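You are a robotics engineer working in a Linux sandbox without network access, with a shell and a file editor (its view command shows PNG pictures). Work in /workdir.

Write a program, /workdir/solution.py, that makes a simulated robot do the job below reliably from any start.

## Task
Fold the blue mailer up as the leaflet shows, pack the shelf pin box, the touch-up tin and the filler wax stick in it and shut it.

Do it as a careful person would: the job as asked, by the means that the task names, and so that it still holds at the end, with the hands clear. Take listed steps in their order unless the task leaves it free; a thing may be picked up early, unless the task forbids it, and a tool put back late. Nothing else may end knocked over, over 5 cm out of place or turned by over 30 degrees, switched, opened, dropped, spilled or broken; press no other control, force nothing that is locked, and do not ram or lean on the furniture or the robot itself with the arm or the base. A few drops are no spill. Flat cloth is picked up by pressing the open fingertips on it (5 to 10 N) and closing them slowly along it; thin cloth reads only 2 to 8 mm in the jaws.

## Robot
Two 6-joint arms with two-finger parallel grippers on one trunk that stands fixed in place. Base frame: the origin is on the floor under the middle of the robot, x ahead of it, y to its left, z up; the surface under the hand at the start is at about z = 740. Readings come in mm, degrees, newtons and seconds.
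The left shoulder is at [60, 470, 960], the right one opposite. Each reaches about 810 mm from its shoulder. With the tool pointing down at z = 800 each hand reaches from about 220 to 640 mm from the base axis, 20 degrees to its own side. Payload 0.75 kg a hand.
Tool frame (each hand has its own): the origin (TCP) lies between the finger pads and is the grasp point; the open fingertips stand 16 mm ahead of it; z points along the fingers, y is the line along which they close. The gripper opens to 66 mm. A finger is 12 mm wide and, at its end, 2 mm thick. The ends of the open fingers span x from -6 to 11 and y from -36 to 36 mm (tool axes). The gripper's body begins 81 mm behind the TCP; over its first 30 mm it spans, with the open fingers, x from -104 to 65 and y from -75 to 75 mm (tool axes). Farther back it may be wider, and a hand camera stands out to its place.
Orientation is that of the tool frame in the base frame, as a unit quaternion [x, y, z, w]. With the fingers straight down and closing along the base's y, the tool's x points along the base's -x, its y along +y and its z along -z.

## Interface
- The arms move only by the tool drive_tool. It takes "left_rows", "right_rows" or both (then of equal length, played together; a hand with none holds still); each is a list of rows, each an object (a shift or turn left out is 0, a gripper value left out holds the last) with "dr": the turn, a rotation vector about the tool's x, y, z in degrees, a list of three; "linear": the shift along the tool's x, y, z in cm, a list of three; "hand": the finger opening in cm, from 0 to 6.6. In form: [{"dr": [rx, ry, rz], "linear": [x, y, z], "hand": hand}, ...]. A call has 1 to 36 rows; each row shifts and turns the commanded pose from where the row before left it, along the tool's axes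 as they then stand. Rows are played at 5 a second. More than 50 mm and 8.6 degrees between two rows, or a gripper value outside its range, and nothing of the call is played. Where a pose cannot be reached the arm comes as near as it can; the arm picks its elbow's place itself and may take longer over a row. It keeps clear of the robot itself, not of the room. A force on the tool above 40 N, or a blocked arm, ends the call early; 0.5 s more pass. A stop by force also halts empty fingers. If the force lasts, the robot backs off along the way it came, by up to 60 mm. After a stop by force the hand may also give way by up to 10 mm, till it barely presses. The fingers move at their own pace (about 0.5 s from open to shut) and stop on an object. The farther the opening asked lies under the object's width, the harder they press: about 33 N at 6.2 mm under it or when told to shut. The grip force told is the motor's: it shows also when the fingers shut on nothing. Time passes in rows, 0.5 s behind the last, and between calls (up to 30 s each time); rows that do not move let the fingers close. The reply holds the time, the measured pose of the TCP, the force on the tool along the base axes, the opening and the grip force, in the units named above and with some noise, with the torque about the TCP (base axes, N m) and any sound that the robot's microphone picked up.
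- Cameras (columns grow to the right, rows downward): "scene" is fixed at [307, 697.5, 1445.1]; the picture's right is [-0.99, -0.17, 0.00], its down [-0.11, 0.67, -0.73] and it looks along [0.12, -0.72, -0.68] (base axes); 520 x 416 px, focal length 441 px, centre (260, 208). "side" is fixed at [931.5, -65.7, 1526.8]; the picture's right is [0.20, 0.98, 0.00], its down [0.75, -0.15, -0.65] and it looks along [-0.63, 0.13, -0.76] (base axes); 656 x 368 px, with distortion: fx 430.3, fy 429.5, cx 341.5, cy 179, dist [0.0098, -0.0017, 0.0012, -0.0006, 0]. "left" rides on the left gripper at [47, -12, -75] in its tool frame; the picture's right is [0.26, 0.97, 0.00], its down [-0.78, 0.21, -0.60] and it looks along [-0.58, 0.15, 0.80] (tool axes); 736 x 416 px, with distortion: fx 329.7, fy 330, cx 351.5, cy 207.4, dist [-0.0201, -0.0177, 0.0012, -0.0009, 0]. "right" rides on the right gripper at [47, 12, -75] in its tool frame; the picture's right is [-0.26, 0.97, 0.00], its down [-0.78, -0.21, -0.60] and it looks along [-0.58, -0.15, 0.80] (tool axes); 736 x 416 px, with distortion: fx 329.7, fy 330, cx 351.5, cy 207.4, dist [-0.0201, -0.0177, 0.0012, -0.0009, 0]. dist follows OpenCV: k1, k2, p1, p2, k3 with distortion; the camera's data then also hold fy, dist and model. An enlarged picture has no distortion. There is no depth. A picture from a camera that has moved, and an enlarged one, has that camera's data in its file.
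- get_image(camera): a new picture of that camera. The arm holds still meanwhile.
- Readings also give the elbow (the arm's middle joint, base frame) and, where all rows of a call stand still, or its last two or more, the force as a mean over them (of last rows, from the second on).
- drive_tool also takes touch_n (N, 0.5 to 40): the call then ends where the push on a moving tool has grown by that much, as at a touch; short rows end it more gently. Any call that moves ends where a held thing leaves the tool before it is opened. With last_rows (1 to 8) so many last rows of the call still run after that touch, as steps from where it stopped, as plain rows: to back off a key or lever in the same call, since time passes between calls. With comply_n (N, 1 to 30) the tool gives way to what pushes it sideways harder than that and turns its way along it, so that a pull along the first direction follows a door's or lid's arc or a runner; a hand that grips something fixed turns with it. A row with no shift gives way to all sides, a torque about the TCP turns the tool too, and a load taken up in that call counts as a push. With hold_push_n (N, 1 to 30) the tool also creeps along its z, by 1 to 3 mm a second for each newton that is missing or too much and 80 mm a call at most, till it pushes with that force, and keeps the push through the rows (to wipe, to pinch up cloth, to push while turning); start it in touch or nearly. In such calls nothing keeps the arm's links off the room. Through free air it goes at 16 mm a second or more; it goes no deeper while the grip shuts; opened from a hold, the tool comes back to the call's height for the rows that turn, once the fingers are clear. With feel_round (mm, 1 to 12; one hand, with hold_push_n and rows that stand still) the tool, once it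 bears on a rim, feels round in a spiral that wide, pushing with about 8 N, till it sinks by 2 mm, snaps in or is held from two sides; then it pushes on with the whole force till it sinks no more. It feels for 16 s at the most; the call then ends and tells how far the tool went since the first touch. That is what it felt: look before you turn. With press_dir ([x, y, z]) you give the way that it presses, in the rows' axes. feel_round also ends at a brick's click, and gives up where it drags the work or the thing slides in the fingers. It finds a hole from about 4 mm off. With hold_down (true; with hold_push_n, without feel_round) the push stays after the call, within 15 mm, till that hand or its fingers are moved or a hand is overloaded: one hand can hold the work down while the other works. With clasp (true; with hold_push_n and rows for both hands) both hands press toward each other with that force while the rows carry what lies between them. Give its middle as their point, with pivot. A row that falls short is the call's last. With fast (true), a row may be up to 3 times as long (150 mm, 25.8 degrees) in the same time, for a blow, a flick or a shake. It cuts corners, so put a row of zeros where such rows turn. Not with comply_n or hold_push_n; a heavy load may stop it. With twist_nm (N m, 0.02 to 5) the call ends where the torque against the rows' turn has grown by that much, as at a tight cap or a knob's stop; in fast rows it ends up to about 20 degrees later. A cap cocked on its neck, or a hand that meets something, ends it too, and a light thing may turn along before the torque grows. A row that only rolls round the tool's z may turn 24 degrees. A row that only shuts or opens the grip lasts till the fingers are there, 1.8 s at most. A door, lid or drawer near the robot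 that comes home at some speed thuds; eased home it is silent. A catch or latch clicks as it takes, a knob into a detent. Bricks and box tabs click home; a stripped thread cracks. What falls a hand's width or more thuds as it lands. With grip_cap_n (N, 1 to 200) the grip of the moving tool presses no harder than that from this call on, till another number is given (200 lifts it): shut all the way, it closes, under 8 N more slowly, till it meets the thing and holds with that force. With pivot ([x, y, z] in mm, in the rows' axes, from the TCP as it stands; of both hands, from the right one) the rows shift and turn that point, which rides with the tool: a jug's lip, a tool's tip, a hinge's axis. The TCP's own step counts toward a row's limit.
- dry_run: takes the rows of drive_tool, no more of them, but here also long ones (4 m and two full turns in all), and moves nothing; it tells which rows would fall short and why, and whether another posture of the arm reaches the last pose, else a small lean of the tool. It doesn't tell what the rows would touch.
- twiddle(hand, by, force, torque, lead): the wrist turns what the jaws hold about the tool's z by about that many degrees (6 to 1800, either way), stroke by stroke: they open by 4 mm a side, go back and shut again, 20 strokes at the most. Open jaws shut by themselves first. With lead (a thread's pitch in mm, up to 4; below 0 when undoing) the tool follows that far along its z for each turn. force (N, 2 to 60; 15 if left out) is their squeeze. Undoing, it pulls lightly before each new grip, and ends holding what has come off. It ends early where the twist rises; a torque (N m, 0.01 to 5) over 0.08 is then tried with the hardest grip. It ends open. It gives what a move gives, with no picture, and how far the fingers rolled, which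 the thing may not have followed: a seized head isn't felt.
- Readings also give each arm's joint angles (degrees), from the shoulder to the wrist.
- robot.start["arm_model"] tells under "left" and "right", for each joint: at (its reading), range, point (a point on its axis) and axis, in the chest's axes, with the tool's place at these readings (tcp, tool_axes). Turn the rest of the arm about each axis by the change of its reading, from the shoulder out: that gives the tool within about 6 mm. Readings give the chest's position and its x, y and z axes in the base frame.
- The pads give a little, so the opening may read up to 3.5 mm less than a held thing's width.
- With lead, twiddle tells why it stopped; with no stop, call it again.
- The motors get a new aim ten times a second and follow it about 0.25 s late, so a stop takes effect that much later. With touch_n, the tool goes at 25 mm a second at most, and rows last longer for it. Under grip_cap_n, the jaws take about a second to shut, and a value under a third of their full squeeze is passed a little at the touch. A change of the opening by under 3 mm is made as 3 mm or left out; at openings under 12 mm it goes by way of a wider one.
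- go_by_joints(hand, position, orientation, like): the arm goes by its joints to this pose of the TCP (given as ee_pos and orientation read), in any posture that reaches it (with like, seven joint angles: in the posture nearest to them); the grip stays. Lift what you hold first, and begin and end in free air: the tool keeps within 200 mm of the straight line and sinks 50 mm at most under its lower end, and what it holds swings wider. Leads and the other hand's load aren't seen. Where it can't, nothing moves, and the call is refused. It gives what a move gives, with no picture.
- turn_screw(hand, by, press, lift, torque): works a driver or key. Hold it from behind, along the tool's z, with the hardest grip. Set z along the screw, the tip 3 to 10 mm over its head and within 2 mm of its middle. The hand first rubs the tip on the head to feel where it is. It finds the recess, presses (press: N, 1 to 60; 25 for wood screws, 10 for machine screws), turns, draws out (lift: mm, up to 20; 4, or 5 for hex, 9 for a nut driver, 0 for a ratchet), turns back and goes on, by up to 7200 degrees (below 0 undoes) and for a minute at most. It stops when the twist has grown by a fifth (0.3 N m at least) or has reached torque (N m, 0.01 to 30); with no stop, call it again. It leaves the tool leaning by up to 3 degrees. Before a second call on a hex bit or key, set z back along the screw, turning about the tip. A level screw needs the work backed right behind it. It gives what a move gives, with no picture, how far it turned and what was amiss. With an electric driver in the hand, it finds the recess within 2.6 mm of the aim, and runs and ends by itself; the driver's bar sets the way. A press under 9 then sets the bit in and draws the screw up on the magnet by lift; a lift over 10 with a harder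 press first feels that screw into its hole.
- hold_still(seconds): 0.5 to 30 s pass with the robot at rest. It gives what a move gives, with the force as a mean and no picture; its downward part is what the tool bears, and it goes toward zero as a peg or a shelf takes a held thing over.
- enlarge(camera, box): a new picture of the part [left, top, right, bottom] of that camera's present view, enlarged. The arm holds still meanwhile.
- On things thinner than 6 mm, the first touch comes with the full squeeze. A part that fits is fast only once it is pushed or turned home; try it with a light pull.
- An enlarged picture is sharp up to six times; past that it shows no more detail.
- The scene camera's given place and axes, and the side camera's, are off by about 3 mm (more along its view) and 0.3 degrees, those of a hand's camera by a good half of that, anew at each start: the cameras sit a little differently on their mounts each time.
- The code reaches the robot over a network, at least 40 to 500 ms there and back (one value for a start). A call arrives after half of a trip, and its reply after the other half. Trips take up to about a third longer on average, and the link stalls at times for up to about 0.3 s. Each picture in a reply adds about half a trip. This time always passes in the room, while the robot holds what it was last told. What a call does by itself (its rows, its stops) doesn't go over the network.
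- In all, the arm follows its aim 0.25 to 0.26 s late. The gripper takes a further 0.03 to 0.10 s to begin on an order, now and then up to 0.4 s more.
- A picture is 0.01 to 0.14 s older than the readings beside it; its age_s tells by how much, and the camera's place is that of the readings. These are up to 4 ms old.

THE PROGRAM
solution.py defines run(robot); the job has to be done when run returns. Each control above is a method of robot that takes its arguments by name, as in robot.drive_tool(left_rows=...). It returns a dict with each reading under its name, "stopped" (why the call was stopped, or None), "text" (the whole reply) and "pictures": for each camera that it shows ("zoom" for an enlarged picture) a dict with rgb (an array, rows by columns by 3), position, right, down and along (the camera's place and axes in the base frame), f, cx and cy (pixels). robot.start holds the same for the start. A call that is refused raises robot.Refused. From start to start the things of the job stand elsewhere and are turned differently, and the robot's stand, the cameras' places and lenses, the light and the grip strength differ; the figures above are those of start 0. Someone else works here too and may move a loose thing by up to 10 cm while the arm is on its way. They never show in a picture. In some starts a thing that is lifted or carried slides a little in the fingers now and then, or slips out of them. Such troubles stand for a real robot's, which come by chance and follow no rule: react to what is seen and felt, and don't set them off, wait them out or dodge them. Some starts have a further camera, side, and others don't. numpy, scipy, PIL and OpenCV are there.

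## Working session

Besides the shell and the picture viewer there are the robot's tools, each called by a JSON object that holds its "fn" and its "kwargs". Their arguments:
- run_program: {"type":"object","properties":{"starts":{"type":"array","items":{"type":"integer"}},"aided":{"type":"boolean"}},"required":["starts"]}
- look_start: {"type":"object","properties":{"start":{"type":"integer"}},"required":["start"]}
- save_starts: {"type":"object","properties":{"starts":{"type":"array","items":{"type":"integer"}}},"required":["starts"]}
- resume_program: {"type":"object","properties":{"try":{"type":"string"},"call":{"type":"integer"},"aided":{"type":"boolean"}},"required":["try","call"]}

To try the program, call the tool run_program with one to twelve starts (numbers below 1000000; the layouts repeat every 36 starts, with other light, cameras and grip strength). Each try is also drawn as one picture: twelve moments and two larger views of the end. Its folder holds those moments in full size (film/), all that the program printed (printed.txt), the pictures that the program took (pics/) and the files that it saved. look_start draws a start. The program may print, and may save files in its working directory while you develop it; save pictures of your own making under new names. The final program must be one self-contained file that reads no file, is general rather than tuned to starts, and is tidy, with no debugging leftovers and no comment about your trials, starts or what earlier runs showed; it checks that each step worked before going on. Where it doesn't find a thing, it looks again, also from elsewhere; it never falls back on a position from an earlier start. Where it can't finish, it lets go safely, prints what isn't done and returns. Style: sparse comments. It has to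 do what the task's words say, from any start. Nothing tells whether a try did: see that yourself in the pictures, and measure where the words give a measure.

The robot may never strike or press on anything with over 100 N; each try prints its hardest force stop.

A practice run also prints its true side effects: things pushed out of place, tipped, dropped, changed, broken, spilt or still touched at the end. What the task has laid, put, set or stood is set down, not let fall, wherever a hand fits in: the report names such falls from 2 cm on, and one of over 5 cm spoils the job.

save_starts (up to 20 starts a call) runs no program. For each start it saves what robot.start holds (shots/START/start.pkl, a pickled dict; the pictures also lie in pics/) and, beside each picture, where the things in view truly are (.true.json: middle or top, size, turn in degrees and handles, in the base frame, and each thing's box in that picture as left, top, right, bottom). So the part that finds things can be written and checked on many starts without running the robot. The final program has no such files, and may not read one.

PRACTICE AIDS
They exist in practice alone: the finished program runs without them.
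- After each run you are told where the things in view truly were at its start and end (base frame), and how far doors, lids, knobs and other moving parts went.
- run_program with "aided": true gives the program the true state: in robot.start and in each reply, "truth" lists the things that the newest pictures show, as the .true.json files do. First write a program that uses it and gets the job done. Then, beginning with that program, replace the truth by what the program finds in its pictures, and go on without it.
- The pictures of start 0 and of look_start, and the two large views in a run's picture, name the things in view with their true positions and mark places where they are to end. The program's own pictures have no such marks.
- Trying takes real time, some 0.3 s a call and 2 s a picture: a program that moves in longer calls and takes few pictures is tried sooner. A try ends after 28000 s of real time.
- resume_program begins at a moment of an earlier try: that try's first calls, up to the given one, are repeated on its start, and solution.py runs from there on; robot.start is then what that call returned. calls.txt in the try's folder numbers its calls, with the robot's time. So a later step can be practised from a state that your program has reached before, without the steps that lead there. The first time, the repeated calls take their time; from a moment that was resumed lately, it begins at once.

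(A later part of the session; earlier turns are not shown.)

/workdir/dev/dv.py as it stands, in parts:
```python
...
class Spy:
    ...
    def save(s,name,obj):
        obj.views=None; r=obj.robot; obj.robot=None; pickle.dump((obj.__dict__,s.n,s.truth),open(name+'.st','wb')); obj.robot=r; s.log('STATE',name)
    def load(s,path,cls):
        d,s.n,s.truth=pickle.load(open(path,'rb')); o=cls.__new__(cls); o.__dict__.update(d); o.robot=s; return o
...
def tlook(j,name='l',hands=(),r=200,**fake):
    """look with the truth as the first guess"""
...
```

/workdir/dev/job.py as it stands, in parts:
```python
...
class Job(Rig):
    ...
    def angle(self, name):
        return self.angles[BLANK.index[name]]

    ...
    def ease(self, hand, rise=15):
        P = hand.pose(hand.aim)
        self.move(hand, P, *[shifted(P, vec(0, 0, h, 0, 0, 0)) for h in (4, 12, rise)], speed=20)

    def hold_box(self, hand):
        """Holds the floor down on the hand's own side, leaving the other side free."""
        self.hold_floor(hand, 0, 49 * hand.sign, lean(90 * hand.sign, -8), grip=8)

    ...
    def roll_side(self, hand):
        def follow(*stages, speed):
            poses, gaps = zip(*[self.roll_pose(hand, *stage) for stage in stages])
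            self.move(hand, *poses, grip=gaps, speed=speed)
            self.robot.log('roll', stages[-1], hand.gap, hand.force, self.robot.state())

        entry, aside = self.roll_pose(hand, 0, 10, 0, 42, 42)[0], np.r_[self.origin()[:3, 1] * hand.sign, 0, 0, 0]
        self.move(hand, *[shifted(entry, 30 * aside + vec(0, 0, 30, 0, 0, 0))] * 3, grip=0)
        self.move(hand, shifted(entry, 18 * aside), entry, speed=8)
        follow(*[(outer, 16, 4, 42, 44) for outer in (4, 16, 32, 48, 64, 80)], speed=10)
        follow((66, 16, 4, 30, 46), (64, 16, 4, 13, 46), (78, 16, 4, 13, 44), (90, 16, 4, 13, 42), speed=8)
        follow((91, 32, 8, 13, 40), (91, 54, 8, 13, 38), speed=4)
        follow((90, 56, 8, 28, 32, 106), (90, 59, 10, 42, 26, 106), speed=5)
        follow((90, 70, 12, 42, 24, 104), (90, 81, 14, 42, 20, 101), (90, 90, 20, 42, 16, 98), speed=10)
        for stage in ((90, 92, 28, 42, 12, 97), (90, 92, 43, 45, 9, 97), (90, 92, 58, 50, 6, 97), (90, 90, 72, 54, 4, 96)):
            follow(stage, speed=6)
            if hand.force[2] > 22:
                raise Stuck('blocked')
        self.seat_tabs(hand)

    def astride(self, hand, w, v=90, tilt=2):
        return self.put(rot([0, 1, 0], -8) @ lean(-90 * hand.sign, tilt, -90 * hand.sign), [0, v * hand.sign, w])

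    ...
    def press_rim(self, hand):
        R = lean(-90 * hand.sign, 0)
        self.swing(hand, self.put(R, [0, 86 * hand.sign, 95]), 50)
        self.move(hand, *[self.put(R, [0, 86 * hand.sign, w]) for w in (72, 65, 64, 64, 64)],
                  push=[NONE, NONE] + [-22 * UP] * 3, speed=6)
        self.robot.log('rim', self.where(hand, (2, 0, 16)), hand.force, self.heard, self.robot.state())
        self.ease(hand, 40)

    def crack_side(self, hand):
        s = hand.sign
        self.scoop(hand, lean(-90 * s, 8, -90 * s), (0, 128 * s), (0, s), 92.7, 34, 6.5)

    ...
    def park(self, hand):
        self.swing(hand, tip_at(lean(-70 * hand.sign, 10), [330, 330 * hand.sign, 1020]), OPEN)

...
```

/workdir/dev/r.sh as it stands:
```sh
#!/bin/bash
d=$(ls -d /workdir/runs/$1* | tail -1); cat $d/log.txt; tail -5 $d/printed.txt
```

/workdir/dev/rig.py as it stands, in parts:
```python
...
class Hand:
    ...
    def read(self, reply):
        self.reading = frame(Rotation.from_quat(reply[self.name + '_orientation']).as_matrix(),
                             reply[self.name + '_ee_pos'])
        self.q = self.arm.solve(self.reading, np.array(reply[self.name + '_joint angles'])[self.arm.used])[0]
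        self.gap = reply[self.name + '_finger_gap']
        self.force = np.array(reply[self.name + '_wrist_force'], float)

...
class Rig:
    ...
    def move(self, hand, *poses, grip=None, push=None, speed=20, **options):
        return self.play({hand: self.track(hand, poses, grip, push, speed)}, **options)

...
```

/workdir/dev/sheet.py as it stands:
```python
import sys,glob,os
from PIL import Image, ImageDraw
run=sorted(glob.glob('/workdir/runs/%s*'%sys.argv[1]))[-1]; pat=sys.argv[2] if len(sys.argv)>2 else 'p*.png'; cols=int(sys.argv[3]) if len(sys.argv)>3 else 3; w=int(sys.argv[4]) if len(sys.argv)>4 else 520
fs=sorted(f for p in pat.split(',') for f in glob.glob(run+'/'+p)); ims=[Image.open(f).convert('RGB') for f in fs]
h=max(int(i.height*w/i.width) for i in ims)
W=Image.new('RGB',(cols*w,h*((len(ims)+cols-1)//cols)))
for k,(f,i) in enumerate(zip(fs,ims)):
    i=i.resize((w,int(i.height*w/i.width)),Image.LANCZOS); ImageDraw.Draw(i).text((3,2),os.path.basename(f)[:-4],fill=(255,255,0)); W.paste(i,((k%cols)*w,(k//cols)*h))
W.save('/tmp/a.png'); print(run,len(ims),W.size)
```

```bash
cd /workdir && cat dev/core.py dev/geo.py
```

```text
import cv2
import numpy as np
from scipy.ndimage import gaussian_filter, map_coordinates
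from scipy.spatial import ConvexHull
from scipy.spatial.transform import Rotation

inv, norm = np.linalg.inv, np.linalg.norm
HANDS = ('left', 'right')
SIGN = {'left': 1, 'right': -1}


def vec(*a):
    return np.array(a, float)


def unit(v):
    return np.asarray(v, float) / norm(v)


def spin(w):
    return cv2.Rodrigues(np.asarray(w, float))[0]


def rot(axis, deg):
    return spin(unit(axis) * np.radians(deg))


def rotvec(R):
    return Rotation.from_matrix(R).as_rotvec()


def frame(R, p):
    M = np.eye(4)
    M[:3, :3], M[:3, 3] = R, p
    return M


def about(axis, point, deg):
    R = rot(axis, deg)
    return frame(R, point - R @ point)


def apply(M, X):
    return np.asarray(X, float) @ M[:3, :3].T + M[:3, 3]


# ---------------------------------------------------------------- the blank
# Blank axes: u towards the lid, v to the left, w up; origin under the middle of the floor panel.

def blank_panels():
    def both(half):
        return half + [(u, -v) for u, v in half[::-1]]

    notch = [(-115.3 + 10.6 * np.sin(a), 10.8 * np.cos(a)) for a in np.radians([0, 30, 60, 85])]
    corner = [(255.7 + 19 * np.sin(a), 58.7 + 19 * np.cos(a)) for a in np.radians([0, 22, 45, 68, 90])]
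    ear = [(57.3, 90), (57.3, 137), (60.3, 140.2), (97.3, 140.2), (111.7, 115.3), (113.3, 90)]
    wing = [(117.7, 82), (121, 92.7), (125.7, 101), (133.3, 111), (143.3, 121), (162, 134.3),
            (194.7, 134.3), (213, 82)]
    table = [('floor', None, (0, 0), (1, 0), both([(-54, 93.3), (54, 93.3)]), []),
             ('front', 'floor', (-54, 0), (0, 1), both([(-54, 91), (-115.3, 91)] + notch), range(1, 10)),
             ('back', 'floor', (54, 0), (0, -1), both([(54, 91), (114.8, 91)]), []),
             ('lid', 'back', (114.8, 0), (0, -1), both([(114.8, 83.2), (219.1, 83.2)]), []),
             ('tuck', 'lid', (219.1, 0), (0, -1), both([(219.1, 77.7)] + corner), range(11))]
    for hand, s in SIGN.items():
        side = [('front ear', 'front', 90, [(-u, v) for u, v in ear], range(5)),
                ('back ear', 'back', 90, ear, range(5)),
                ('wing', 'lid', 82, wing, range(7)),
                ('outer', 'floor', 93.3, [(-55.6, 93.3), (-55.6, 154.3), (55.6, 154.3), (55.6, 93.3)], [0, 2]),
                ('top', hand + ' outer', 154.3, [(-51.7, 154.3), (-51.7, 161.1), (51.7, 161.1), (51.7, 154.3)], []),
                ('inner', hand + ' top', 161.1,
                 [(-51.7, 161.1), (-48.7, 220.7), (48.7, 220.7), (51.7, 161.1)], range(3))]
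        for name, parent, v0, outline, cut in side:
            table.append((hand + ' ' + name, parent, (0, s * v0), (s, 0), [(u, s * v) for u, v in outline], cut))
    return table


class Blank:
    """Rigid panels on hinges, with points along their cut edges."""

    def __init__(self):
        table = blank_panels()
        self.names = [t[0] for t in table]
        self.index = {n: i for i, n in enumerate(self.names)}
        self.parent = [self.index.get(t[1], -1) for t in table]
        self.pivot = np.array([(*t[2], 1.5) for t in table])
        self.axis = np.array([(*t[3], 0.) for t in table])
        self.outline = [np.array(t[4], float) for t in table]
        self.sides = [ConvexHull(o).equations for o in self.outline]
        self.moved_by = np.eye(len(table), dtype=bool)
        for i, p in enumerate(self.parent[1:], 1):
            self.moved_by[i] |= self.moved_by[p]
        cuts = []
        for i, (o, t) in enumerate(zip(self.outline, table)):
            turn = np.sign(np.sum(o[:, 0] * np.roll(o[:, 1], -1) - o[:, 1] * np.roll(o[:, 0], -1)))
            cuts += [(i, o[k], o[k + 1], turn) for k in t[5]]
        for su in (1, -1):
            for sv in (1, -1):
                o = np.array([(17, 84.7), (39.7, 84.7), (39.7, 89.3), (17, 89.3)]) * (su, sv)
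                cuts += [(0, o[k], o[(k + 1) % 4], -su * sv) for k in range(4)]
        rows = []
        for i, a, b, turn in cuts:
            along, length = unit(b - a), norm(b - a)
            n = max(1, round(length / 4))
            for s in (np.arange(n) + 0.5) / n:
                rows.append((i, *(a + s * (b - a)), along[1] * turn, -along[0] * turn))
        rows = np.array(rows)
        self.panel, self.point, self.out = rows[:, 0].astype(int), rows[:, 1:3], rows[:, 3:]

    def frames(self, pose, angles):
        F = [frame(rot([0, 0, 1], pose[3]), pose[:3])]
        for i in range(1, len(self.names)):
            F.append(F[self.parent[i]] @ about(self.axis[i], self.pivot[i], angles[i]))
        return np.array(F)

    def hits(self, F, eye, X):
        """Where the rays from eye through X meet each panel (1 is at X, inf is a miss)."""
        t = np.full((len(F), len(X)), np.inf)
        for i, M in enumerate(F):
            e, d = apply(inv(M), eye), (X - eye) @ M[:3, :3]
            with np.errstate(divide='ignore', invalid='ignore'):
                s = (1.5 - e[2]) / d[:, 2]
                q = e[:2] + s[:, None] * d[:, :2]
                inside = (q @ self.sides[i][:, :2].T + self.sides[i][:, 2]).max(1) < 0
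            t[i] = np.where(inside & (s > 0), s, np.inf)
        return t


BLANK = Blank()


# ---------------------------------------------------------------- the arms

def cuboid(x0, x1, y0, y1, z0, z1):
    return np.array([(x, y, z) for x in (x0, x1) for y in (y0, y1) for z in (z0, z1)], float)


def gripper_parts(gap):
    """Corner points of the gripper's convex parts, in tool axes."""
    sections = [(16, -4, 8, -1, 2), (-36, -24, 24, 4, 23), (-54, -31, 28, 6, 26), (-73, -19, 17, 8, 26)]
    parts = [np.array([(x, s * (gap / 2 + y), z) for z, x0, x1, y0, y1 in sections
                       for x in (x0, x1) for y in (y0, y1)], float) for s in (1, -1)]
    return parts + [cuboid(-42, 16, -76, 76, -100, -73), cuboid(-42, 22, -25, 25, -200, -100),
                    cuboid(-108, -42, -23, 23, -125, -85), cuboid(16, 65, -25, 25, -100, -70)]


class Arm:
    def __init__(self, model, chest):
        used = [i for i, a in enumerate(model['axis']) if norm(a) > 0.5]
        self.used = used
        self.zero = np.array(model['at'], float)[used]
        self.range = np.array(model['range'], float)[used]
        self.point = np.array(model['point'], float)[used] + chest
        self.axis = np.array([unit(model['axis'][i]) for i in used])
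        U, _, V = np.linalg.svd(np.array(model['tool_axes'], float).T)
        self.tool = frame(U @ V, np.array(model['tcp']) + chest)

    def chain(self, q):
        """The tool's pose and the joints' axes and places."""
        M, axes, points = np.eye(4), [], []
        for a, p, turn in zip(self.axis, self.point, q - self.zero):
            axes.append(M[:3, :3] @ a)
            points.append(apply(M, p))
            M = M @ about(a, p, turn)
        return M @ self.tool, np.array(axes), np.array(points)

    def solve(self, P, q=None):
        """Joint angles for the pose P (the nearest to q, if given) and the miss in mm."""
        fresh = q is None
        q = np.array(self.zero if fresh else q, float)
        for _ in range(60):
            M, axes, points = self.chain(q)
            e = np.r_[P[:3, 3] - M[:3, 3], 200 * rotvec(P[:3, :3] @ M[:3, :3].T)]
            if norm(e) < 0.02:
                break
            J = np.hstack([np.cross(axes, M[:3, 3] - points), 200 * axes]).T
            step = np.degrees(np.linalg.solve(J.T @ J + 30 * np.eye(6), J.T @ e))
            q += step / max(1, abs(step).max() / 20)
            q[2] = max(q[2], self.range[2, 0] + 14)
        if fresh:
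            if q[4] < 0:
                q[3:] = q[3] + 180, -q[4], q[5] + 180
            return self.solve(P, (q + 180) % 360 - 180)
        return q, norm(e)

    def weight_torque(self, q):
        M, axes, p = self.chain(q)
        masses = [(1, 0.8, 0.3 * p[1] + 0.7 * p[2]), (2, 0.3, (p[2] + p[3]) / 2), (3, 0.4, (p[3] + p[4]) / 2),
                  (5, 0.96, apply(M, [-15, 0, -95]))]
        torque = np.zeros(6)
        for last, mass, centre in masses:
            k = slice(last + 1)
            torque[k] += np.sum(axes[k] * np.cross(centre - p[k], [0, 0, -0.00981 * mass]), 1)
        return torque


# ---------------------------------------------------------------- pictures

class View:
    def __init__(self, picture):
        U, _, V = np.linalg.svd(np.array([picture[k] for k in ('right', 'down', 'along')], float).T)
        self.pose = frame(U @ V, picture['position'])
        self.f = vec(picture['f'], picture.get('fy', picture['f']))
        self.centre = vec(picture['cx'], picture['cy']) - 0.5
        self.dist = np.array(picture.get('dist', np.zeros(5)), float)
        self.rgb = gaussian_filter(np.asarray(picture['rgb'], np.float32), (0.7, 0.7, 0))
        self.size = vec(*self.rgb.shape[1::-1])
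        red, green, blue = np.moveaxis(self.rgb, 2, 0)
        self.blue = blue - red
        self.hue = self.blue / (red + green + blue + 30)
        self.slope = np.gradient(self.blue)[::-1]
        self.hidden = np.zeros(self.blue.shape, np.uint8)

    def project(self, X):
        c = (X - self.pose[:3, 3]) @ self.pose[:3, :3]
        p = np.clip(c[..., :2] / np.maximum(c[..., 2:], 1), -40, 40)
        k1, k2, p1, p2, _ = self.dist
        x, y = p[..., 0], p[..., 1]
        r2 = np.minimum(x * x + y * y, 2.2)
        k = 1 + k1 * r2 + k2 * r2 * r2
        p = np.stack([x * k + 2 * p1 * x * y + p2 * (r2 + 2 * x * x),
                      y * k + 2 * p2 * x * y + p1 * (r2 + 2 * y * y)], -1)
        return p * self.f + self.centre

    def depth(self, X):
        return (X - self.pose[:3, 3]) @ self.pose[:3, 2]

    def sample(self, image, p, order=1):
        return map_coordinates(image, [p[..., 1], p[..., 0]], order=order, mode='nearest')

    def hide(self, parts, margin):
        mask = np.zeros_like(self.hidden)
        for X in parts:
            d = self.depth(X) - 8
            front, behind = X[d > 0], X[d <= 0]
            if len(front):
                s = (d[d > 0, None] / (d[d > 0, None] - d[d <= 0]))[..., None]
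                X = np.vstack([front, (front[:, None] * (1 - s) + behind * s).reshape(-1, 3)])
                cv2.fillConvexPoly(mask, cv2.convexHull(self.project(X).astype(np.int32)), 1)
        self.hidden |= cv2.dilate(mask, np.ones((2 * margin + 1,) * 2, np.uint8))

    def shows(self, p):
        return np.all((p > 2) & (p < self.size - 3), -1) & (self.sample(self.hidden, p, 0) == 0)


def edge_points(view, F):
    """The blank's cut edges that should show as blue against something else."""
    eye, M = view.pose[:3, 3], F[BLANK.panel]
    face = np.einsum('ni,ni->n', M[:, :3, 2], eye - M[:, :3, 3]) - 1.5
    local = np.c_[BLANK.point, np.where(face > 0, 3., 0.)]
    X = np.einsum('nij,nj->ni', M[:, :3, :3], local) + M[:, :3, 3]
    out = np.einsum('nij,nj->ni', M[:, :3, :2], BLANK.out)
    p, dist = view.project(X), norm(eye - X, axis=1)
    along = view.project(X + np.cross(M[:, :3, 2], out)) - p
    n = np.c_[along[:, 1], -along[:, 0]] / (norm(along, axis=1)[:, None] + 1e-9)
    n *= np.sign(np.sum(n * (view.project(X + out) - p), 1))[:, None]
    keep = np.flatnonzero(view.shows(p) & (view.depth(X) > 30) & (abs(face) > 0.15 * dist))
    X, out, p, n, dist, panel = X[keep], out[keep], p[keep], n[keep], dist[keep], BLANK.panel[keep]
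    own = (panel, np.arange(len(X)))
    t = BLANK.hits(F, eye, X - out)
    t[own] = np.inf
    seen = t.min(0, initial=np.inf) > 1 - 2 / dist
    t = BLANK.hits(F, eye, X + 3 * out)
    t[own] = np.inf
    seen &= t.min(0, initial=np.inf) > 1 - 2 / dist
    clear = np.isinf(t.min(0, initial=np.inf))
    rim = 3 * np.sum(out * (eye - X), 1) / dist * view.f[0] / dist
    use = seen & (clear | (rim > 1.5))
    return X[use], p[use], n[use], panel[use]


def find_edges(view, p, n, reach):
    """How far along n the blue ends, and whether it does."""
    s = np.arange(-reach - 3, reach + 3.1, 0.5)
    q = p[:, None] + s[:, None] * n[:, None]
    gx, gy = (view.sample(g, q) for g in view.slope)
    fall = -(gx * n[:, :1] + gy * n[:, 1:])
    hue, shown = view.sample(view.hue, q), view.shows(q)
    inner, outer = np.roll(hue, 5, 1), np.minimum(np.roll(hue, -2, 1), np.roll(hue, -4, 1))
    good = (inner > 0.1) & (outer < 0.75 * inner) & (fall > 0.9 * np.hypot(gx, gy)) & (fall > 2.5)
    good &= (fall >= np.roll(fall, 1, 1)) & (fall > np.roll(fall, -1, 1)) & (abs(s) <= reach)
    good &= np.roll(shown, 5, 1) & np.roll(shown, -5, 1)
    score = np.where(good, np.minimum(fall, 10) / (1 + (1.5 * s / reach) ** 2), 0)
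    k, i = np.clip(score.argmax(1), 1, len(s) - 2), np.arange(len(p))
    a, b, c = fall[i, k - 1], fall[i, k], fall[i, k + 1]
    return s[k] + 0.25 * (c - a) / np.maximum(2 * b - a - c, 1e-6), score[i, k] > 0


def edge_gradient(view, X, p, n):
    """Pixels along n for each mm that X moves along the base axes."""
    return np.stack([np.sum((view.project(X + 0.1 * e) - p) * n, 1) / 0.1 for e in np.eye(3)], 1)


def shifted(M, twist):
    return frame(spin(twist[3:]) @ M[:3, :3], M[:3, 3] + twist[:3])
"""fast convex clearances in blank axes"""
from off import *
def hull(X):
    e=ConvexHull(X).equations[:,:3]; e=np.unique(np.round(e,3),axis=0); c=X.mean(0)
    return X,e,c,norm(X-c,axis=1).max()
def moved(M,H): return apply(M,H[0]),H[1]@M[:3,:3].T,apply(M,H[2]),H[3]
def sep(A,B,far=40):
    d=norm(A[2]-B[2])-A[3]-B[3]
    if d>far: return d
    n=np.vstack([A[1],-B[1],unit(B[2]-A[2])])
    a,b=A[0]@n.T,B[0]@n.T
    s=b.min(0)-a.max(0); k=s.argmax(); best=s[k]
    if 0<best<far or -6<best<=0:
        n2=np.cross(A[1][:,None],B[1][None]).reshape(-1,3); l=norm(n2,axis=1); n2=n2[l>0.1]/l[l>0.1,None]
        best=max(best,((B[0]@n2.T).min(0)-(A[0]@n2.T).max(0)).max())
    return best
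_G={}
def grip(P,gap):
    gap=round(gap)
    if gap not in _G: _G[gap]=[hull(X) for X in gripper_parts(gap)+[cuboid(-38,38,-38,38,-260,-150)]]
    return [moved(P,H) for H in _G[gap]]
GN=PN+['wrist']
_P=[hull(np.vstack([np.c_[o,np.zeros(len(o))],np.c_[o,np.full(len(o),3.)]])) for o in BLANK.outline]
def panels(angles,x=360,skip=()):
    F=BLANK.frames(vec(0,0,0,0),angles)
    d={n:moved(M,H) for n,M,H in zip(BLANK.names,F,_P) if n not in skip}
    d['table']=hull(cuboid(-170,400,-600,600,-40,0)); d['bench']=hull(BENCH-[x,0,740])
    return d
def worst(G,D,skip=()):
    r=[(sep(g,h),a,b) for a,g in zip(GN,G) for b,h in (D.items() if isinstance(D,dict) else zip(GN,D)) if not (a[0]=='f' and b in skip)]
    return min(r)
def report(G,D,lim=8):
    r=sorted((round(sep(g,h)),a,b) for a,g in zip(GN,G) for b,h in (D.items() if isinstance(D,dict) else zip(GN,D)))
    return '; '.join(f'{a}/{b} {d}' for d,a,b in r if d<lim)
```

```bash
cd /workdir && cat > solution.py <<'EOF'
import sys; sys.path.insert(0,'/workdir/dev')
from dv import *
from job import *
def run(robot):
    spy=Spy(robot); j=spy.load('/workdir/runs/044_start2/ears.st',Job)
    L,Rr=j.left,j.right
    j.move(L,*[j.astride(L,w) for w in (35,35,35,100)],grip=26); j.hold_box(L); tlook(j,'held')
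    j.crack_side(Rr); tlook(j,'crack',right_top=20)
    if j.angle('right top')+j.angle('right inner')+2*j.angle('right outer')<7: return
    spy.save('crack',j)
    j.roll_side(Rr); tlook(j,'seated'); spy.save('seated',j)
    j.ease(L,110); j.park(L); j.press_rim(Rr); j.park(Rr);  tlook(j,'box')
    spy.save('box',j)
EOF
python3 dev/fake.py
```

```text
left [ 22. -15.  76.  -6.  48. -48.] [ 53.  45. 111.   9.  78. 141.] step 6.8
right [  14.  -16.   83.   -6.   19. -132.] [ 53.  38. 135. 104.  76.  60.] step 21.1
CLOSE roll_side:300 follow:288 (6, 'right', 'rail/cam')
CLOSE roll_side:303 seat_tabs:312 (6, 'right', 'rail/cam')
CLOSE roll_side:303 seat_tabs:319 (10, 'right', 'rail/cam')
CLOSE roll_side:303 seat_tabs:324 (11, 'right', 'rail/cam')
CLOSE roll_side:303 seat_tabs:325 (13, 'right', 'rail/cam')
CLOSE roll_side:303 seat_tabs:326 (11, 'right', 'rail/cam')
CLOSE roll_side:303 seat_tabs:328 (10, 'right', 'rail/cam')
CLOSE roll_side:303 seat_tabs:330 (10, 'right', 'rail/cam')
CLOSE run:12 ease:72 (10, 'left', 'cam/rail')
CLOSE run:12 park:348 (18, 'left', 'cam/rail')
```

{"fn": "resume_program", "kwargs": {"try": "044_start2", "call": 312, "aided": true}}

```text
start 2: the program crashed; ended at 704 s after 23 calls; force stops 1, the hardest at 40 N; side effects: sp box is still touched; sp box right inner is still touched; picture: runs/049_start2/film.png
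truly, at the start (base frame, mm): blue mailer middle [355.0, 51.0, 741.0], turned -98.0 degrees; shelf pin box middle [428.0, 408.0, 749.0], turned -58.0 degrees; blue mailer inside top [359.0, 51.0, 743.0], turned -98.0 degrees; touch-up tin middle [602.0, 251.0, 749.0], turned -122.0 degrees; filler wax stick middle [445.0, -258.0, 748.0], turned -22.0 degrees; blue mailer right outer wall middle [338.0, -71.0, 741.0], turned to -0.0 degrees (shut 90.0, open 0.0); blue mailer right wall top middle [333.0, -105.0, 741.0], turned to 0.0 degrees (shut 90.0, open 0.0); blue mailer right back ear middle [421.0, -73.0, 741.0], turned to 0.0 degrees (shut 90.0, open 0.0); blue mailer right front ear middle [257.0, -50.0, 741.0], turned to -0.0 degrees (shut 90.0, open 0.0); blue mailer right inner wall middle [328.0, -138.0, 741.0], turned to 0.0 degrees (shut 90.0, open 0.0); blue mailer left inner wall middle [381.0, 241.0, 741.0], turned to 0.0 degrees (shut 90.0, open 0.0); blue mailer back wall middle [439.0, 40.0, 741.0], turned to -0.0 degrees (shut 90.0, open 0.0); blue mailer left wall top middle [376.0, 208.0, 741.0], turned to 0.0 degrees (shut 90.0, open 0.0); blue mailer front wall middle [271.0, 63.0, 741.0], turned to 0.0 degrees (shut 90.0, open 0.0); blue mailer right lid wing middle [506.0, -75.0, 741.0], turned to 0.0 degrees (shut 90.0, open 0.0); blue mailer left outer wall middle [372.0, 174.0, 741.0], turned to -0.0 degrees (shut 90.0, open 0.0)
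truly, at the end (base frame, mm): blue mailer middle [362.0, -2.0, 741.0], turned -89.0 degrees; shelf pin box middle [428.0, 408.0, 749.0], turned -58.0 degrees; blue mailer inside top [366.0, -2.0, 743.0], turned -89.0 degrees; touch-up tin middle [602.0, 251.0, 749.0], turned -122.0 degrees; filler wax stick middle [445.0, -258.0, 748.0], turned -22.0 degrees; blue mailer right inner wall middle [364.0, -72.0, 802.0], turned to 1.8 degrees (shut 90.0, open 0.0); blue mailer left inner wall middle [360.0, 85.0, 773.0], turned to 90.0 degrees (shut 90.0, open 0.0); blue mailer right wall top middle [364.0, -105.0, 801.0], turned to 99.4 degrees (shut 90.0, open 0.0); blue mailer left outer wall middle [359.0, 92.0, 772.0], turned to 89.5 degrees (shut 90.0, open 0.0); blue mailer left front ear middle [329.0, 87.0, 771.0], turned to 89.5 degrees (shut 90.0, open 0.0); blue mailer left wall top middle [359.0, 88.0, 803.0], turned to 89.3 degrees (shut 90.0, open 0.0); blue mailer right outer wall middle [364.0, -102.0, 771.0], turned to 77.0 degrees (shut 90.0, open 0.0); blue mailer right back ear middle [399.0, -77.0, 771.0], turned to 124.6 degrees (shut 90.0, open 0.0); blue mailer right front ear middle [328.0, -79.0, 771.0], turned to 125.2 degrees (shut 90.0, open 0.0); blue mailer front wall middle [307.0, -3.0, 772.0], turned to 88.8 degrees (shut 90.0, open 0.0); blue mailer back wall middle [416.0, 0.0, 772.0], turned to 88.7 degrees (shut 90.0, open 0.0)
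truly, parts that move: blue mailer right outer wall turns from 90 (shut) to 0 (open) degrees: -0 at the start, -0 to 90.7 on the way, 77 at the end; blue mailer right wall top turns from 90 (shut) to 0 (open) degrees: 0 at the start, 0 to 102.5 on the way, 99.4 at the end; blue mailer right back ear turns from 90 (shut) to 0 (open) degrees: 0 at the start, 0 to 125.8 on the way, 124.6 at the end; blue mailer right front ear turns from 90 (shut) to 0 (open) degrees: -0 at the start, -0 to 126.4 on the way, 125.2 at the end; blue mailer right inner wall turns from 90 (shut) to 0 (open) degrees: 0 at the start, -0.8 to 14.9 on the way, 1.8 at the end; blue mailer left inner wall turns from 90 (shut) to 0 (open) degrees: 0 at the start, 0 to 90 on the way, 90 at the end; blue mailer back wall turns from 90 (shut) to 0 (open) degrees: -0 at the start, -0 to 88.7 on the way, 88.7 at the end; blue mailer left wall top turns from 90 (shut) to 0 (open) degrees: 0 at the start, 0 to 90.6 on the way, 89.3 at the end
Traceback (most recent call last):
  File "solution.py", line 11, in run
    j.roll_side(Rr); tlook(j,'seated'); spy.save('seated',j)
    ~~~~~~~~~~~^^^^
  File "/workdir/dev/job.py", line 298, in roll_side
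    follow((90, 70, 12, 42, 24, 104), (90, 81, 14, 42, 20, 101), (90, 90, 20, 42, 16, 98), speed=10)
    ~~~~~~^^^^^^^^^^^^^^^^^^^^^^^^^^^^^^^^^^^^^^^^^^^^^^^^^^^^^^^^^^^^^^^^^^^^^^^^^^^^^^^^^^^^^^^^^^
  File "/workdir/dev/job.py", line 288, in follow
    self.move(hand, *poses, grip=gaps, speed=speed)
    ~~~~~~~~~^^^^^^^^^^^^^^^^^^^^^^^^^^^^^^^^^^^^^^
  File "/workdir/dev/rig.py", line 185, in move
    return self.play({hand: self.track(hand, poses, grip, push, speed)}, **options)
           ~~~~~~~~~^^^^^^^^^^^^^^^^^^^^^^^^^^^^^^^^^^^^^^^^^^^^^^^^^^^^^^^^^^^^^^^
  File "/workdir/dev/rig.py", line 163, in play
    raise Stuck(why)
rig.Stuck: stopped in row 5 (right hand): the force on the tool passed its limit at 40 N (the readings are from after the stop); the commanded pose is now the measured one
```

```bash
cd /workdir && dev/r.sh 049 | cut -c1-260 | head -30; ls runs/049_start2 runs/049_start2/film
```

```text
318 LOOK held [361.6  -1.  740.    0.4] 0.92 T [360.0, -3.0, 741.0] 0.0 tilt0 front=88 back=88 lid=-54? lfe=90 lbe=90? lw=15? lo=90 lt=89 li=90 rfe=99? rbe=97
322 miss -1.7 [  -2.  -219.    -0.4] [ -8.  -10.4   4.8]
324 scoop [  -0.4 -199.8   52.4] [-0.1 -3.9 -3.2] T [361.0, -3.0, 741.0] 1.0 tilt0 front=88 back=88 lid=-54? lfe=90 lbe=90? lw=15? lo=90 lt=89 li=90 rfe=99 rbe=96 ro=5 rt=27 ri=15
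328 LOOK crack [361.9  -0.5 740.    0.8] 0.91 T [361.0, -3.0, 741.0] 1.0 tilt0 front=88 back=88 lid=-54? lfe=90 lbe=90? lw=15? lo=90 lt=89 li=90 rfe=99 rbe=96 rt=10
328 STATE crack
331 roll (80, 16, 4, 42, 44) 0.0 [-4.2 -4.6  2.4] T [361.0, -2.0, 741.0] 1.0 tilt0 front=88 back=88 lid=-54? lfe=90 lbe=90? lw=15? lo=90 lt=89 li=90 rfe=99 rbe=96 ro=73 rt=27 ri=7
332 roll (90, 16, 4, 13, 42) 0.0 [-3.9 -4.5  2.4] T [361.0, -2.0, 741.0] 1.0 tilt0 front=88 back=88 lid=-54? lfe=90 lbe=90? lw=15? lo=90 lt=89 li=90 rfe=99 rbe=96 ro=88 rt=20 ri=3
333 roll (91, 54, 8, 13, 38) 0.0 [-7.  -9.9  5.7] T [361.0, -2.0, 741.0] 1.0 tilt0 front=88 back=88 lid=-54? lfe=90 lbe=90? lw=15? lo=90 lt=89 li=90 rfe=99 rbe=98 ro=91 rt=57 ri=8
334 roll (90, 59, 10, 42, 26, 106) 62.0 [-12.9  -7.5  13.9] T [361.0, -2.0, 741.0] 1.0 tilt0 front=88 back=88 lid=-54? lfe=90 lbe=90? lw=15? lo=90 lt=89 li=90 rfe=87 rbe=87 ro=68 rt=102 ri=1
335 NOTE drive_tool stopped in row 5 (right hand): the force on the tool passed its limit at 40 N (the readings are from after the stop); the commanded pose is now the measured one {'stops so far': '1, the hardest at 40 N'}
    return self.play({hand: self.track(hand, poses, grip, push, speed)}, **options)
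           ~~~~~~~~~^^^^^^^^^^^^^^^^^^^^^^^^^^^^^^^^^^^^^^^^^^^^^^^^^^^^^^^^^^^^^^^
  File "/workdir/dev/rig.py", line 163, in play
    raise Stuck(why)
rig.Stuck: stopped in row 5 (right hand): the force on the tool passed its limit at 40 N (the readings are from after the stop); the commanded pose is now the measured one
runs/049_start2:
calls.txt
crack.st
film
film.png
log.txt
p002_318_held_scene.png
p003_318_held_side.png
p005_328_crack_scene.png
p006_328_crack_side.png
pics
printed.txt
solution.py
v001_held.pkl
v004_crack.pkl

runs/049_start2/film:
00_657s.png
01_657s.png
02_657s.png
03_695s.png
04_695s.png
05_695s.png
06_695s.png
07_695s.png
08_695s.png
09_704s.png
10_704s.png
11_704s.png
```

View /workdir/runs/049_start2/film.png

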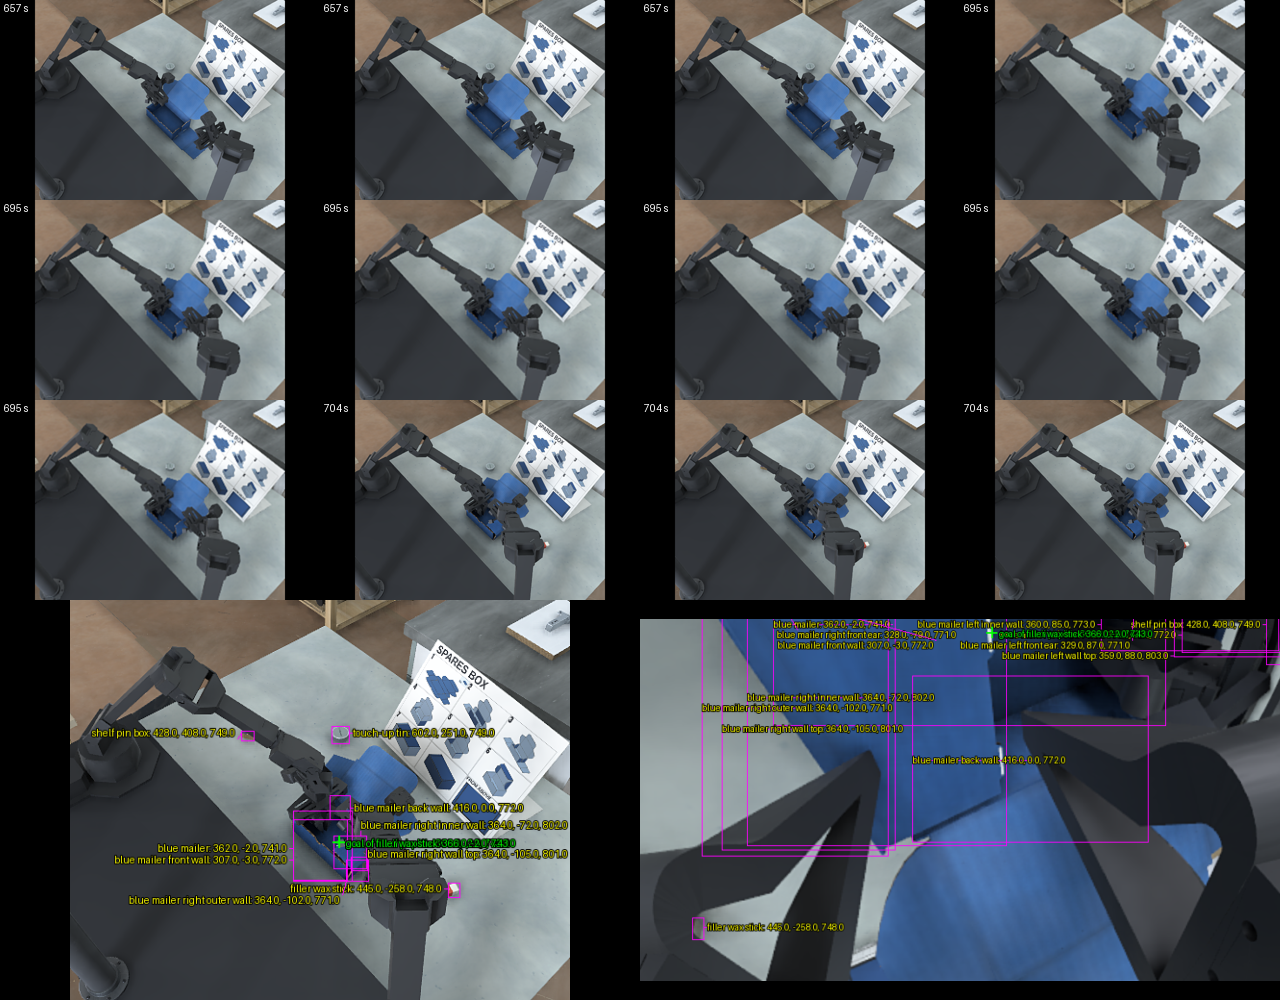

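```bash
cd /workdir && python3 - <<'EOF'
import re
s=open('dev/job.py').read()
s=s.replace("""        follow((66, 16, 4, 30, 46), (64, 16, 4, 13, 46), (78, 16, 4, 13, 44), (90, 16, 4, 13, 42), speed=8)
        follow((91, 32, 8, 13, 40), (91, 54, 8, 13, 38), speed=4)
        follow((90, 56, 8, 28, 32, 106), (90, 59, 10, 42, 26, 106), speed=5)
        follow((90, 70, 12, 42, 24, 104), (90, 81, 14, 42, 20, 101), (90, 90, 20, 42, 16, 98), speed=10)
""","""        follow((66, 16, 4, 30, 46), (64, 16, 4, 13, 46, 138), (78, 16, 4, 13, 44, 124), (90, 16, 4, 13, 42, 108), speed=8)
        follow((91, 32, 8, 13, 40, 106), (91, 54, 8, 13, 38, 104), speed=4)
        follow((90, 56, 8, 28, 32, 103), (90, 59, 10, 42, 26, 103), speed=5)
        follow((90, 70, 12, 42, 24, 102), (90, 81, 14, 42, 20, 100), (90, 90, 20, 42, 16, 98), speed=10)
""")
open('dev/job.py','w').write(s)
EOF
cat > solution.py <<'EOF'
import sys; sys.path.insert(0,'/workdir/dev')
from dv import *
from job import *
def run(robot):
    spy=Spy(robot); j=spy.load('/workdir/runs/049_start2/crack.st',Job)
    L,Rr=j.left,j.right
    j.roll_side(Rr); tlook(j,'seated'); spy.save('seated',j)
    j.ease(L,110); j.park(L); j.press_rim(Rr); j.park(Rr);  tlook(j,'box')
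    spy.save('box',j)
EOF
python3 dev/fake.py | head -3
```

```text
right [ 14. -16.  82.  -6.  20. -79.] [ 53.  38. 135. 103.  76.  59.] step 20.9
left [ 22. -15.  76.   6.  49. -48.] [ 52.  45. 111.   9.  78. 141.] step 6.8
CLOSE roll_side:300 follow:288 (6, 'right', 'rail/cam')
```

{"fn": "resume_program", "kwargs": {"try": "049_start2", "call": 328, "aided": true}}

```text
start 2: the program ran to its end; ended at 742 s after 28 calls; force stops 0; side effects: none; picture: runs/050_start2/film.png
truly, at the start (base frame, mm): blue mailer middle [355.0, 51.0, 741.0], turned -98.0 degrees; shelf pin box middle [428.0, 408.0, 749.0], turned -58.0 degrees; blue mailer inside top [359.0, 51.0, 743.0], turned -98.0 degrees; touch-up tin middle [602.0, 251.0, 749.0], turned -122.0 degrees; filler wax stick middle [445.0, -258.0, 748.0], turned -22.0 degrees; blue mailer right outer wall middle [338.0, -71.0, 741.0], turned to -0.0 degrees (shut 90.0, open 0.0); blue mailer right wall top middle [333.0, -105.0, 741.0], turned to 0.0 degrees (shut 90.0, open 0.0); blue mailer right back ear middle [421.0, -73.0, 741.0], turned to 0.0 degrees (shut 90.0, open 0.0); blue mailer right front ear middle [257.0, -50.0, 741.0], turned to -0.0 degrees (shut 90.0, open 0.0); blue mailer right inner wall middle [328.0, -138.0, 741.0], turned to 0.0 degrees (shut 90.0, open 0.0); blue mailer left inner wall middle [381.0, 241.0, 741.0], turned to 0.0 degrees (shut 90.0, open 0.0); blue mailer back wall middle [439.0, 40.0, 741.0], turned to -0.0 degrees (shut 90.0, open 0.0); blue mailer left wall top middle [376.0, 208.0, 741.0], turned to 0.0 degrees (shut 90.0, open 0.0); blue mailer front wall middle [271.0, 63.0, 741.0], turned to 0.0 degrees (shut 90.0, open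 0.0); blue mailer right lid wing middle [506.0, -75.0, 741.0], turned to 0.0 degrees (shut 90.0, open 0.0); blue mailer left outer wall middle [372.0, 174.0, 741.0], turned to -0.0 degrees (shut 90.0, open 0.0)
truly, at the end (base frame, mm): blue mailer middle [356.0, -5.0, 741.0], turned -91.0 degrees; shelf pin box middle [428.0, 408.0, 749.0], turned -58.0 degrees; blue mailer inside top [360.0, -5.0, 743.0], turned -91.0 degrees; touch-up tin middle [602.0, 251.0, 749.0], turned -122.0 degrees; filler wax stick middle [445.0, -258.0, 748.0], turned -22.0 degrees; blue mailer right lid wing middle [452.0, -112.0, 833.0], turned to 0.5 degrees (shut 90.0, open 0.0); blue mailer left lid wing middle [454.0, 96.0, 837.0], turned to 14.9 degrees (shut 90.0, open 0.0); blue mailer right wall top middle [354.0, -95.0, 803.0], turned to 90.4 degrees (shut 90.0, open 0.0); blue mailer left wall top middle [358.0, 85.0, 803.0], turned to 89.3 degrees (shut 90.0, open 0.0); blue mailer right outer wall middle [354.0, -98.0, 772.0], turned to 89.5 degrees (shut 90.0, open 0.0); blue mailer right front ear middle [323.0, -94.0, 771.0], turned to 89.5 degrees (shut 90.0, open 0.0); blue mailer right inner wall middle [354.0, -91.0, 772.0], turned to 88.9 degrees (shut 90.0, open 0.0); blue mailer left outer wall middle [358.0, 89.0, 772.0], turned to 89.5 degrees (shut 90.0, open 0.0); blue mailer left front ear middle [328.0, 86.0, 771.0], turned to 89.5 degrees (shut 90.0, open 0.0); blue mailer right back ear middle [384.0, -96.0, 771.0], turned to 89.5 degrees (shut 90.0, open 0.0); blue mailer left inner wall middle [358.0, 82.0, 773.0], turned to 90.1 degrees (shut 90.0, open 0.0)
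truly, parts that move: blue mailer right outer wall turns from 90 (shut) to 0 (open) degrees: -0 at the start, -0 to 90.6 on the way, 89.5 at the end; blue mailer right wall top turns from 90 (shut) to 0 (open) degrees: 0 at the start, 0 to 98.6 on the way, 90.4 at the end; blue mailer right back ear turns from 90 (shut) to 0 (open) degrees: 0 at the start, 0 to 97.6 on the way, 89.5 at the end; blue mailer right front ear turns from 90 (shut) to 0 (open) degrees: -0 at the start, -0 to 99.2 on the way, 89.5 at the end; blue mailer right inner wall turns from 90 (shut) to 0 (open) degrees: 0 at the start, -0.9 to 105.9 on the way, 88.9 at the end; blue mailer left inner wall turns from 90 (shut) to 0 (open) degrees: 0 at the start, 0 to 90.1 on the way, 90.1 at the end; blue mailer back wall turns from 90 (shut) to 0 (open) degrees: -0 at the start, -0 to 89.1 on the way, 89.1 at the end; blue mailer left wall top turns from 90 (shut) to 0 (open) degrees: 0 at the start, 0 to 90.6 on the way, 89.3 at the end
```

```bash
cd /workdir && dev/r.sh 050 | sed 's/front=88 back=88 lid=-54? lfe=90 lbe=90? lw=15? lo=90 lt=89 li=90//' | cut -c1-220 | head -30
```

```text
331 roll (80, 16, 4, 42, 44) 0.0 [-4.5 -3.9  2.1] T [361.0, -2.0, 741.0] 1.0 tilt0  rfe=99 rbe=96 ro=73 rt=26 ri=7
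332 roll (90, 16, 4, 13, 42, 108) 24.6 [-3.2 -5.1  1.9] T [361.0, -2.0, 741.0] 1.0 tilt0  rfe=99 rbe=96 ro=88 rt=19 ri=3
333 roll (91, 54, 8, 13, 38, 104) 34.8 [-5.8 -7.4  6.2] T [361.0, -2.0, 741.0] 1.0 tilt0  rfe=99 rbe=97 ro=91 rt=52 ri=9
334 roll (90, 59, 10, 42, 26, 103) 59.4 [-3.8 -6.2  0.9] T [361.0, -2.0, 741.0] 1.0 tilt0  rfe=99 rbe=98 ro=91 rt=58 ri=10
335 roll (90, 90, 20, 42, 16, 98) 53.5 [-3.4 -5.8  3.4] T [361.0, -2.0, 741.0] 1.0 tilt0  rfe=99 rbe=97 ro=91 rt=98 ri=11
336 roll (90, 92, 28, 42, 12, 97) 50.4 [-3.7 -5.5  4.1] T [361.0, -2.0, 741.0] 1.0 tilt0  rfe=98 rbe=96 ro=91 rt=98 ri=18
337 roll (90, 92, 43, 45, 9, 97) 43.8 [-3.8 -4.9  3.2] T [361.0, -2.0, 741.0] 1.0 tilt0 front=89 back=88 lid=-54? lfe=90 lbe=90? lw=15? lo=90 lt=89 li=90 rfe=94 rbe=94 ro=90 rt=98 ri=34
338 roll (90, 92, 58, 50, 6, 97) 37.0 [-4.5 -5.3  2.8] T [361.0, -2.0, 741.0] 1.0 tilt0 front=89 back=88 lid=-54? lfe=90 lbe=90? lw=15? lo=90 lt=89 li=90 rfe=93 rbe=93 ro=90 rt=99 ri=50
339 roll (90, 90, 72, 54, 4, 96) 25.3 [-5.8 -8.9 11.9] T [361.0, -2.0, 741.0] 1.0 tilt0 front=89 back=88 lid=-54? lfe=90 lbe=90? lw=15? lo=90 lt=89 li=90 rfe=92 rbe=92 ro=90 rt=98 ri=61
340 squeeze 8.4 [-0.6 -0.7 -3.9]  T [361.0, -2.0, 741.0] 1.0 tilt0  rfe=90 rbe=90 ro=90 rt=74 ri=106
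341 light 9.2 [2.8 3.4 0.7]  T [361.0, -2.0, 741.0] 1.0 tilt0  rfe=90 rbe=90 ro=90 rt=74 ri=106
344 NOTE drive_tool None {'heard': 'click, click'}
344 drag 9.0 [ -5.  -91.7  12.1] [-1.   6.4 20.7] heard: click, click T [356.0, -5.0, 741.0] -1.0 tilt0 front=89 back=89 lid=-54? lfe=90 lbe=90? lw=15? lo=90 lt=89 li=90 rfe=90 rbe=90 ro=90 rt=82 ri=98
345 light 9.9 [-5.5 -1.  -0.5] heard: click, click T [356.0, -5.0, 741.0] -1.0 tilt0 front=89 back=89 lid=-54? lfe=90 lbe=90? lw=15? lo=90 lt=89 li=90 rfe=90 rbe=90 ro=90 rt=82 ri=98
348 LOOK seated [358.   -2.4 740.   -1.4] 0.85 T [356.0, -5.0, 741.0] -1.0 tilt0 front=89 back=89 lid=-54? lfe=90 lbe=90? lw=15? lo=90 lt=89 li=90 rfe=90 rbe=90 ro=90 rt=82 ri=97
348 STATE seated
352 rim [  0.7 -87.1  63.1] [ 1.9  4.  30.5] heard: click, click T [356.0, -4.0, 742.0] -1.0 tilt0 front=89 back=89 lid=-54 lfe=90? lbe=90? lw=15? lo=90? lt=89 li=90 rfe=90 rbe=90 ro=90 rt=91 ri=89
356 LOOK box [357.7  -2.5 740.   -1.4] 0.92 T [356.0, -5.0, 741.0] -1.0 tilt0 front=89? back=89? lid=-54? lfe=90 lbe=90? lw=15 lo=90 lt=89 li=90 rfe=90 rbe=90 ro=90 rt=90 ri=89
356 STATE box
```

```bash
cd /workdir; cp dev/job.py dev/job_050.bak; ls runs/050_start2/*.png; python3 dev/sheet.py 050 'p*356*.png' 2 1200
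```

```text
runs/050_start2/film.png
runs/050_start2/p002_348_seated_scene.png
runs/050_start2/p003_348_seated_side.png
runs/050_start2/p005_356_box_scene.png
runs/050_start2/p006_356_box_side.png
/workdir/runs/050_start2 2 (2400, 960)
```

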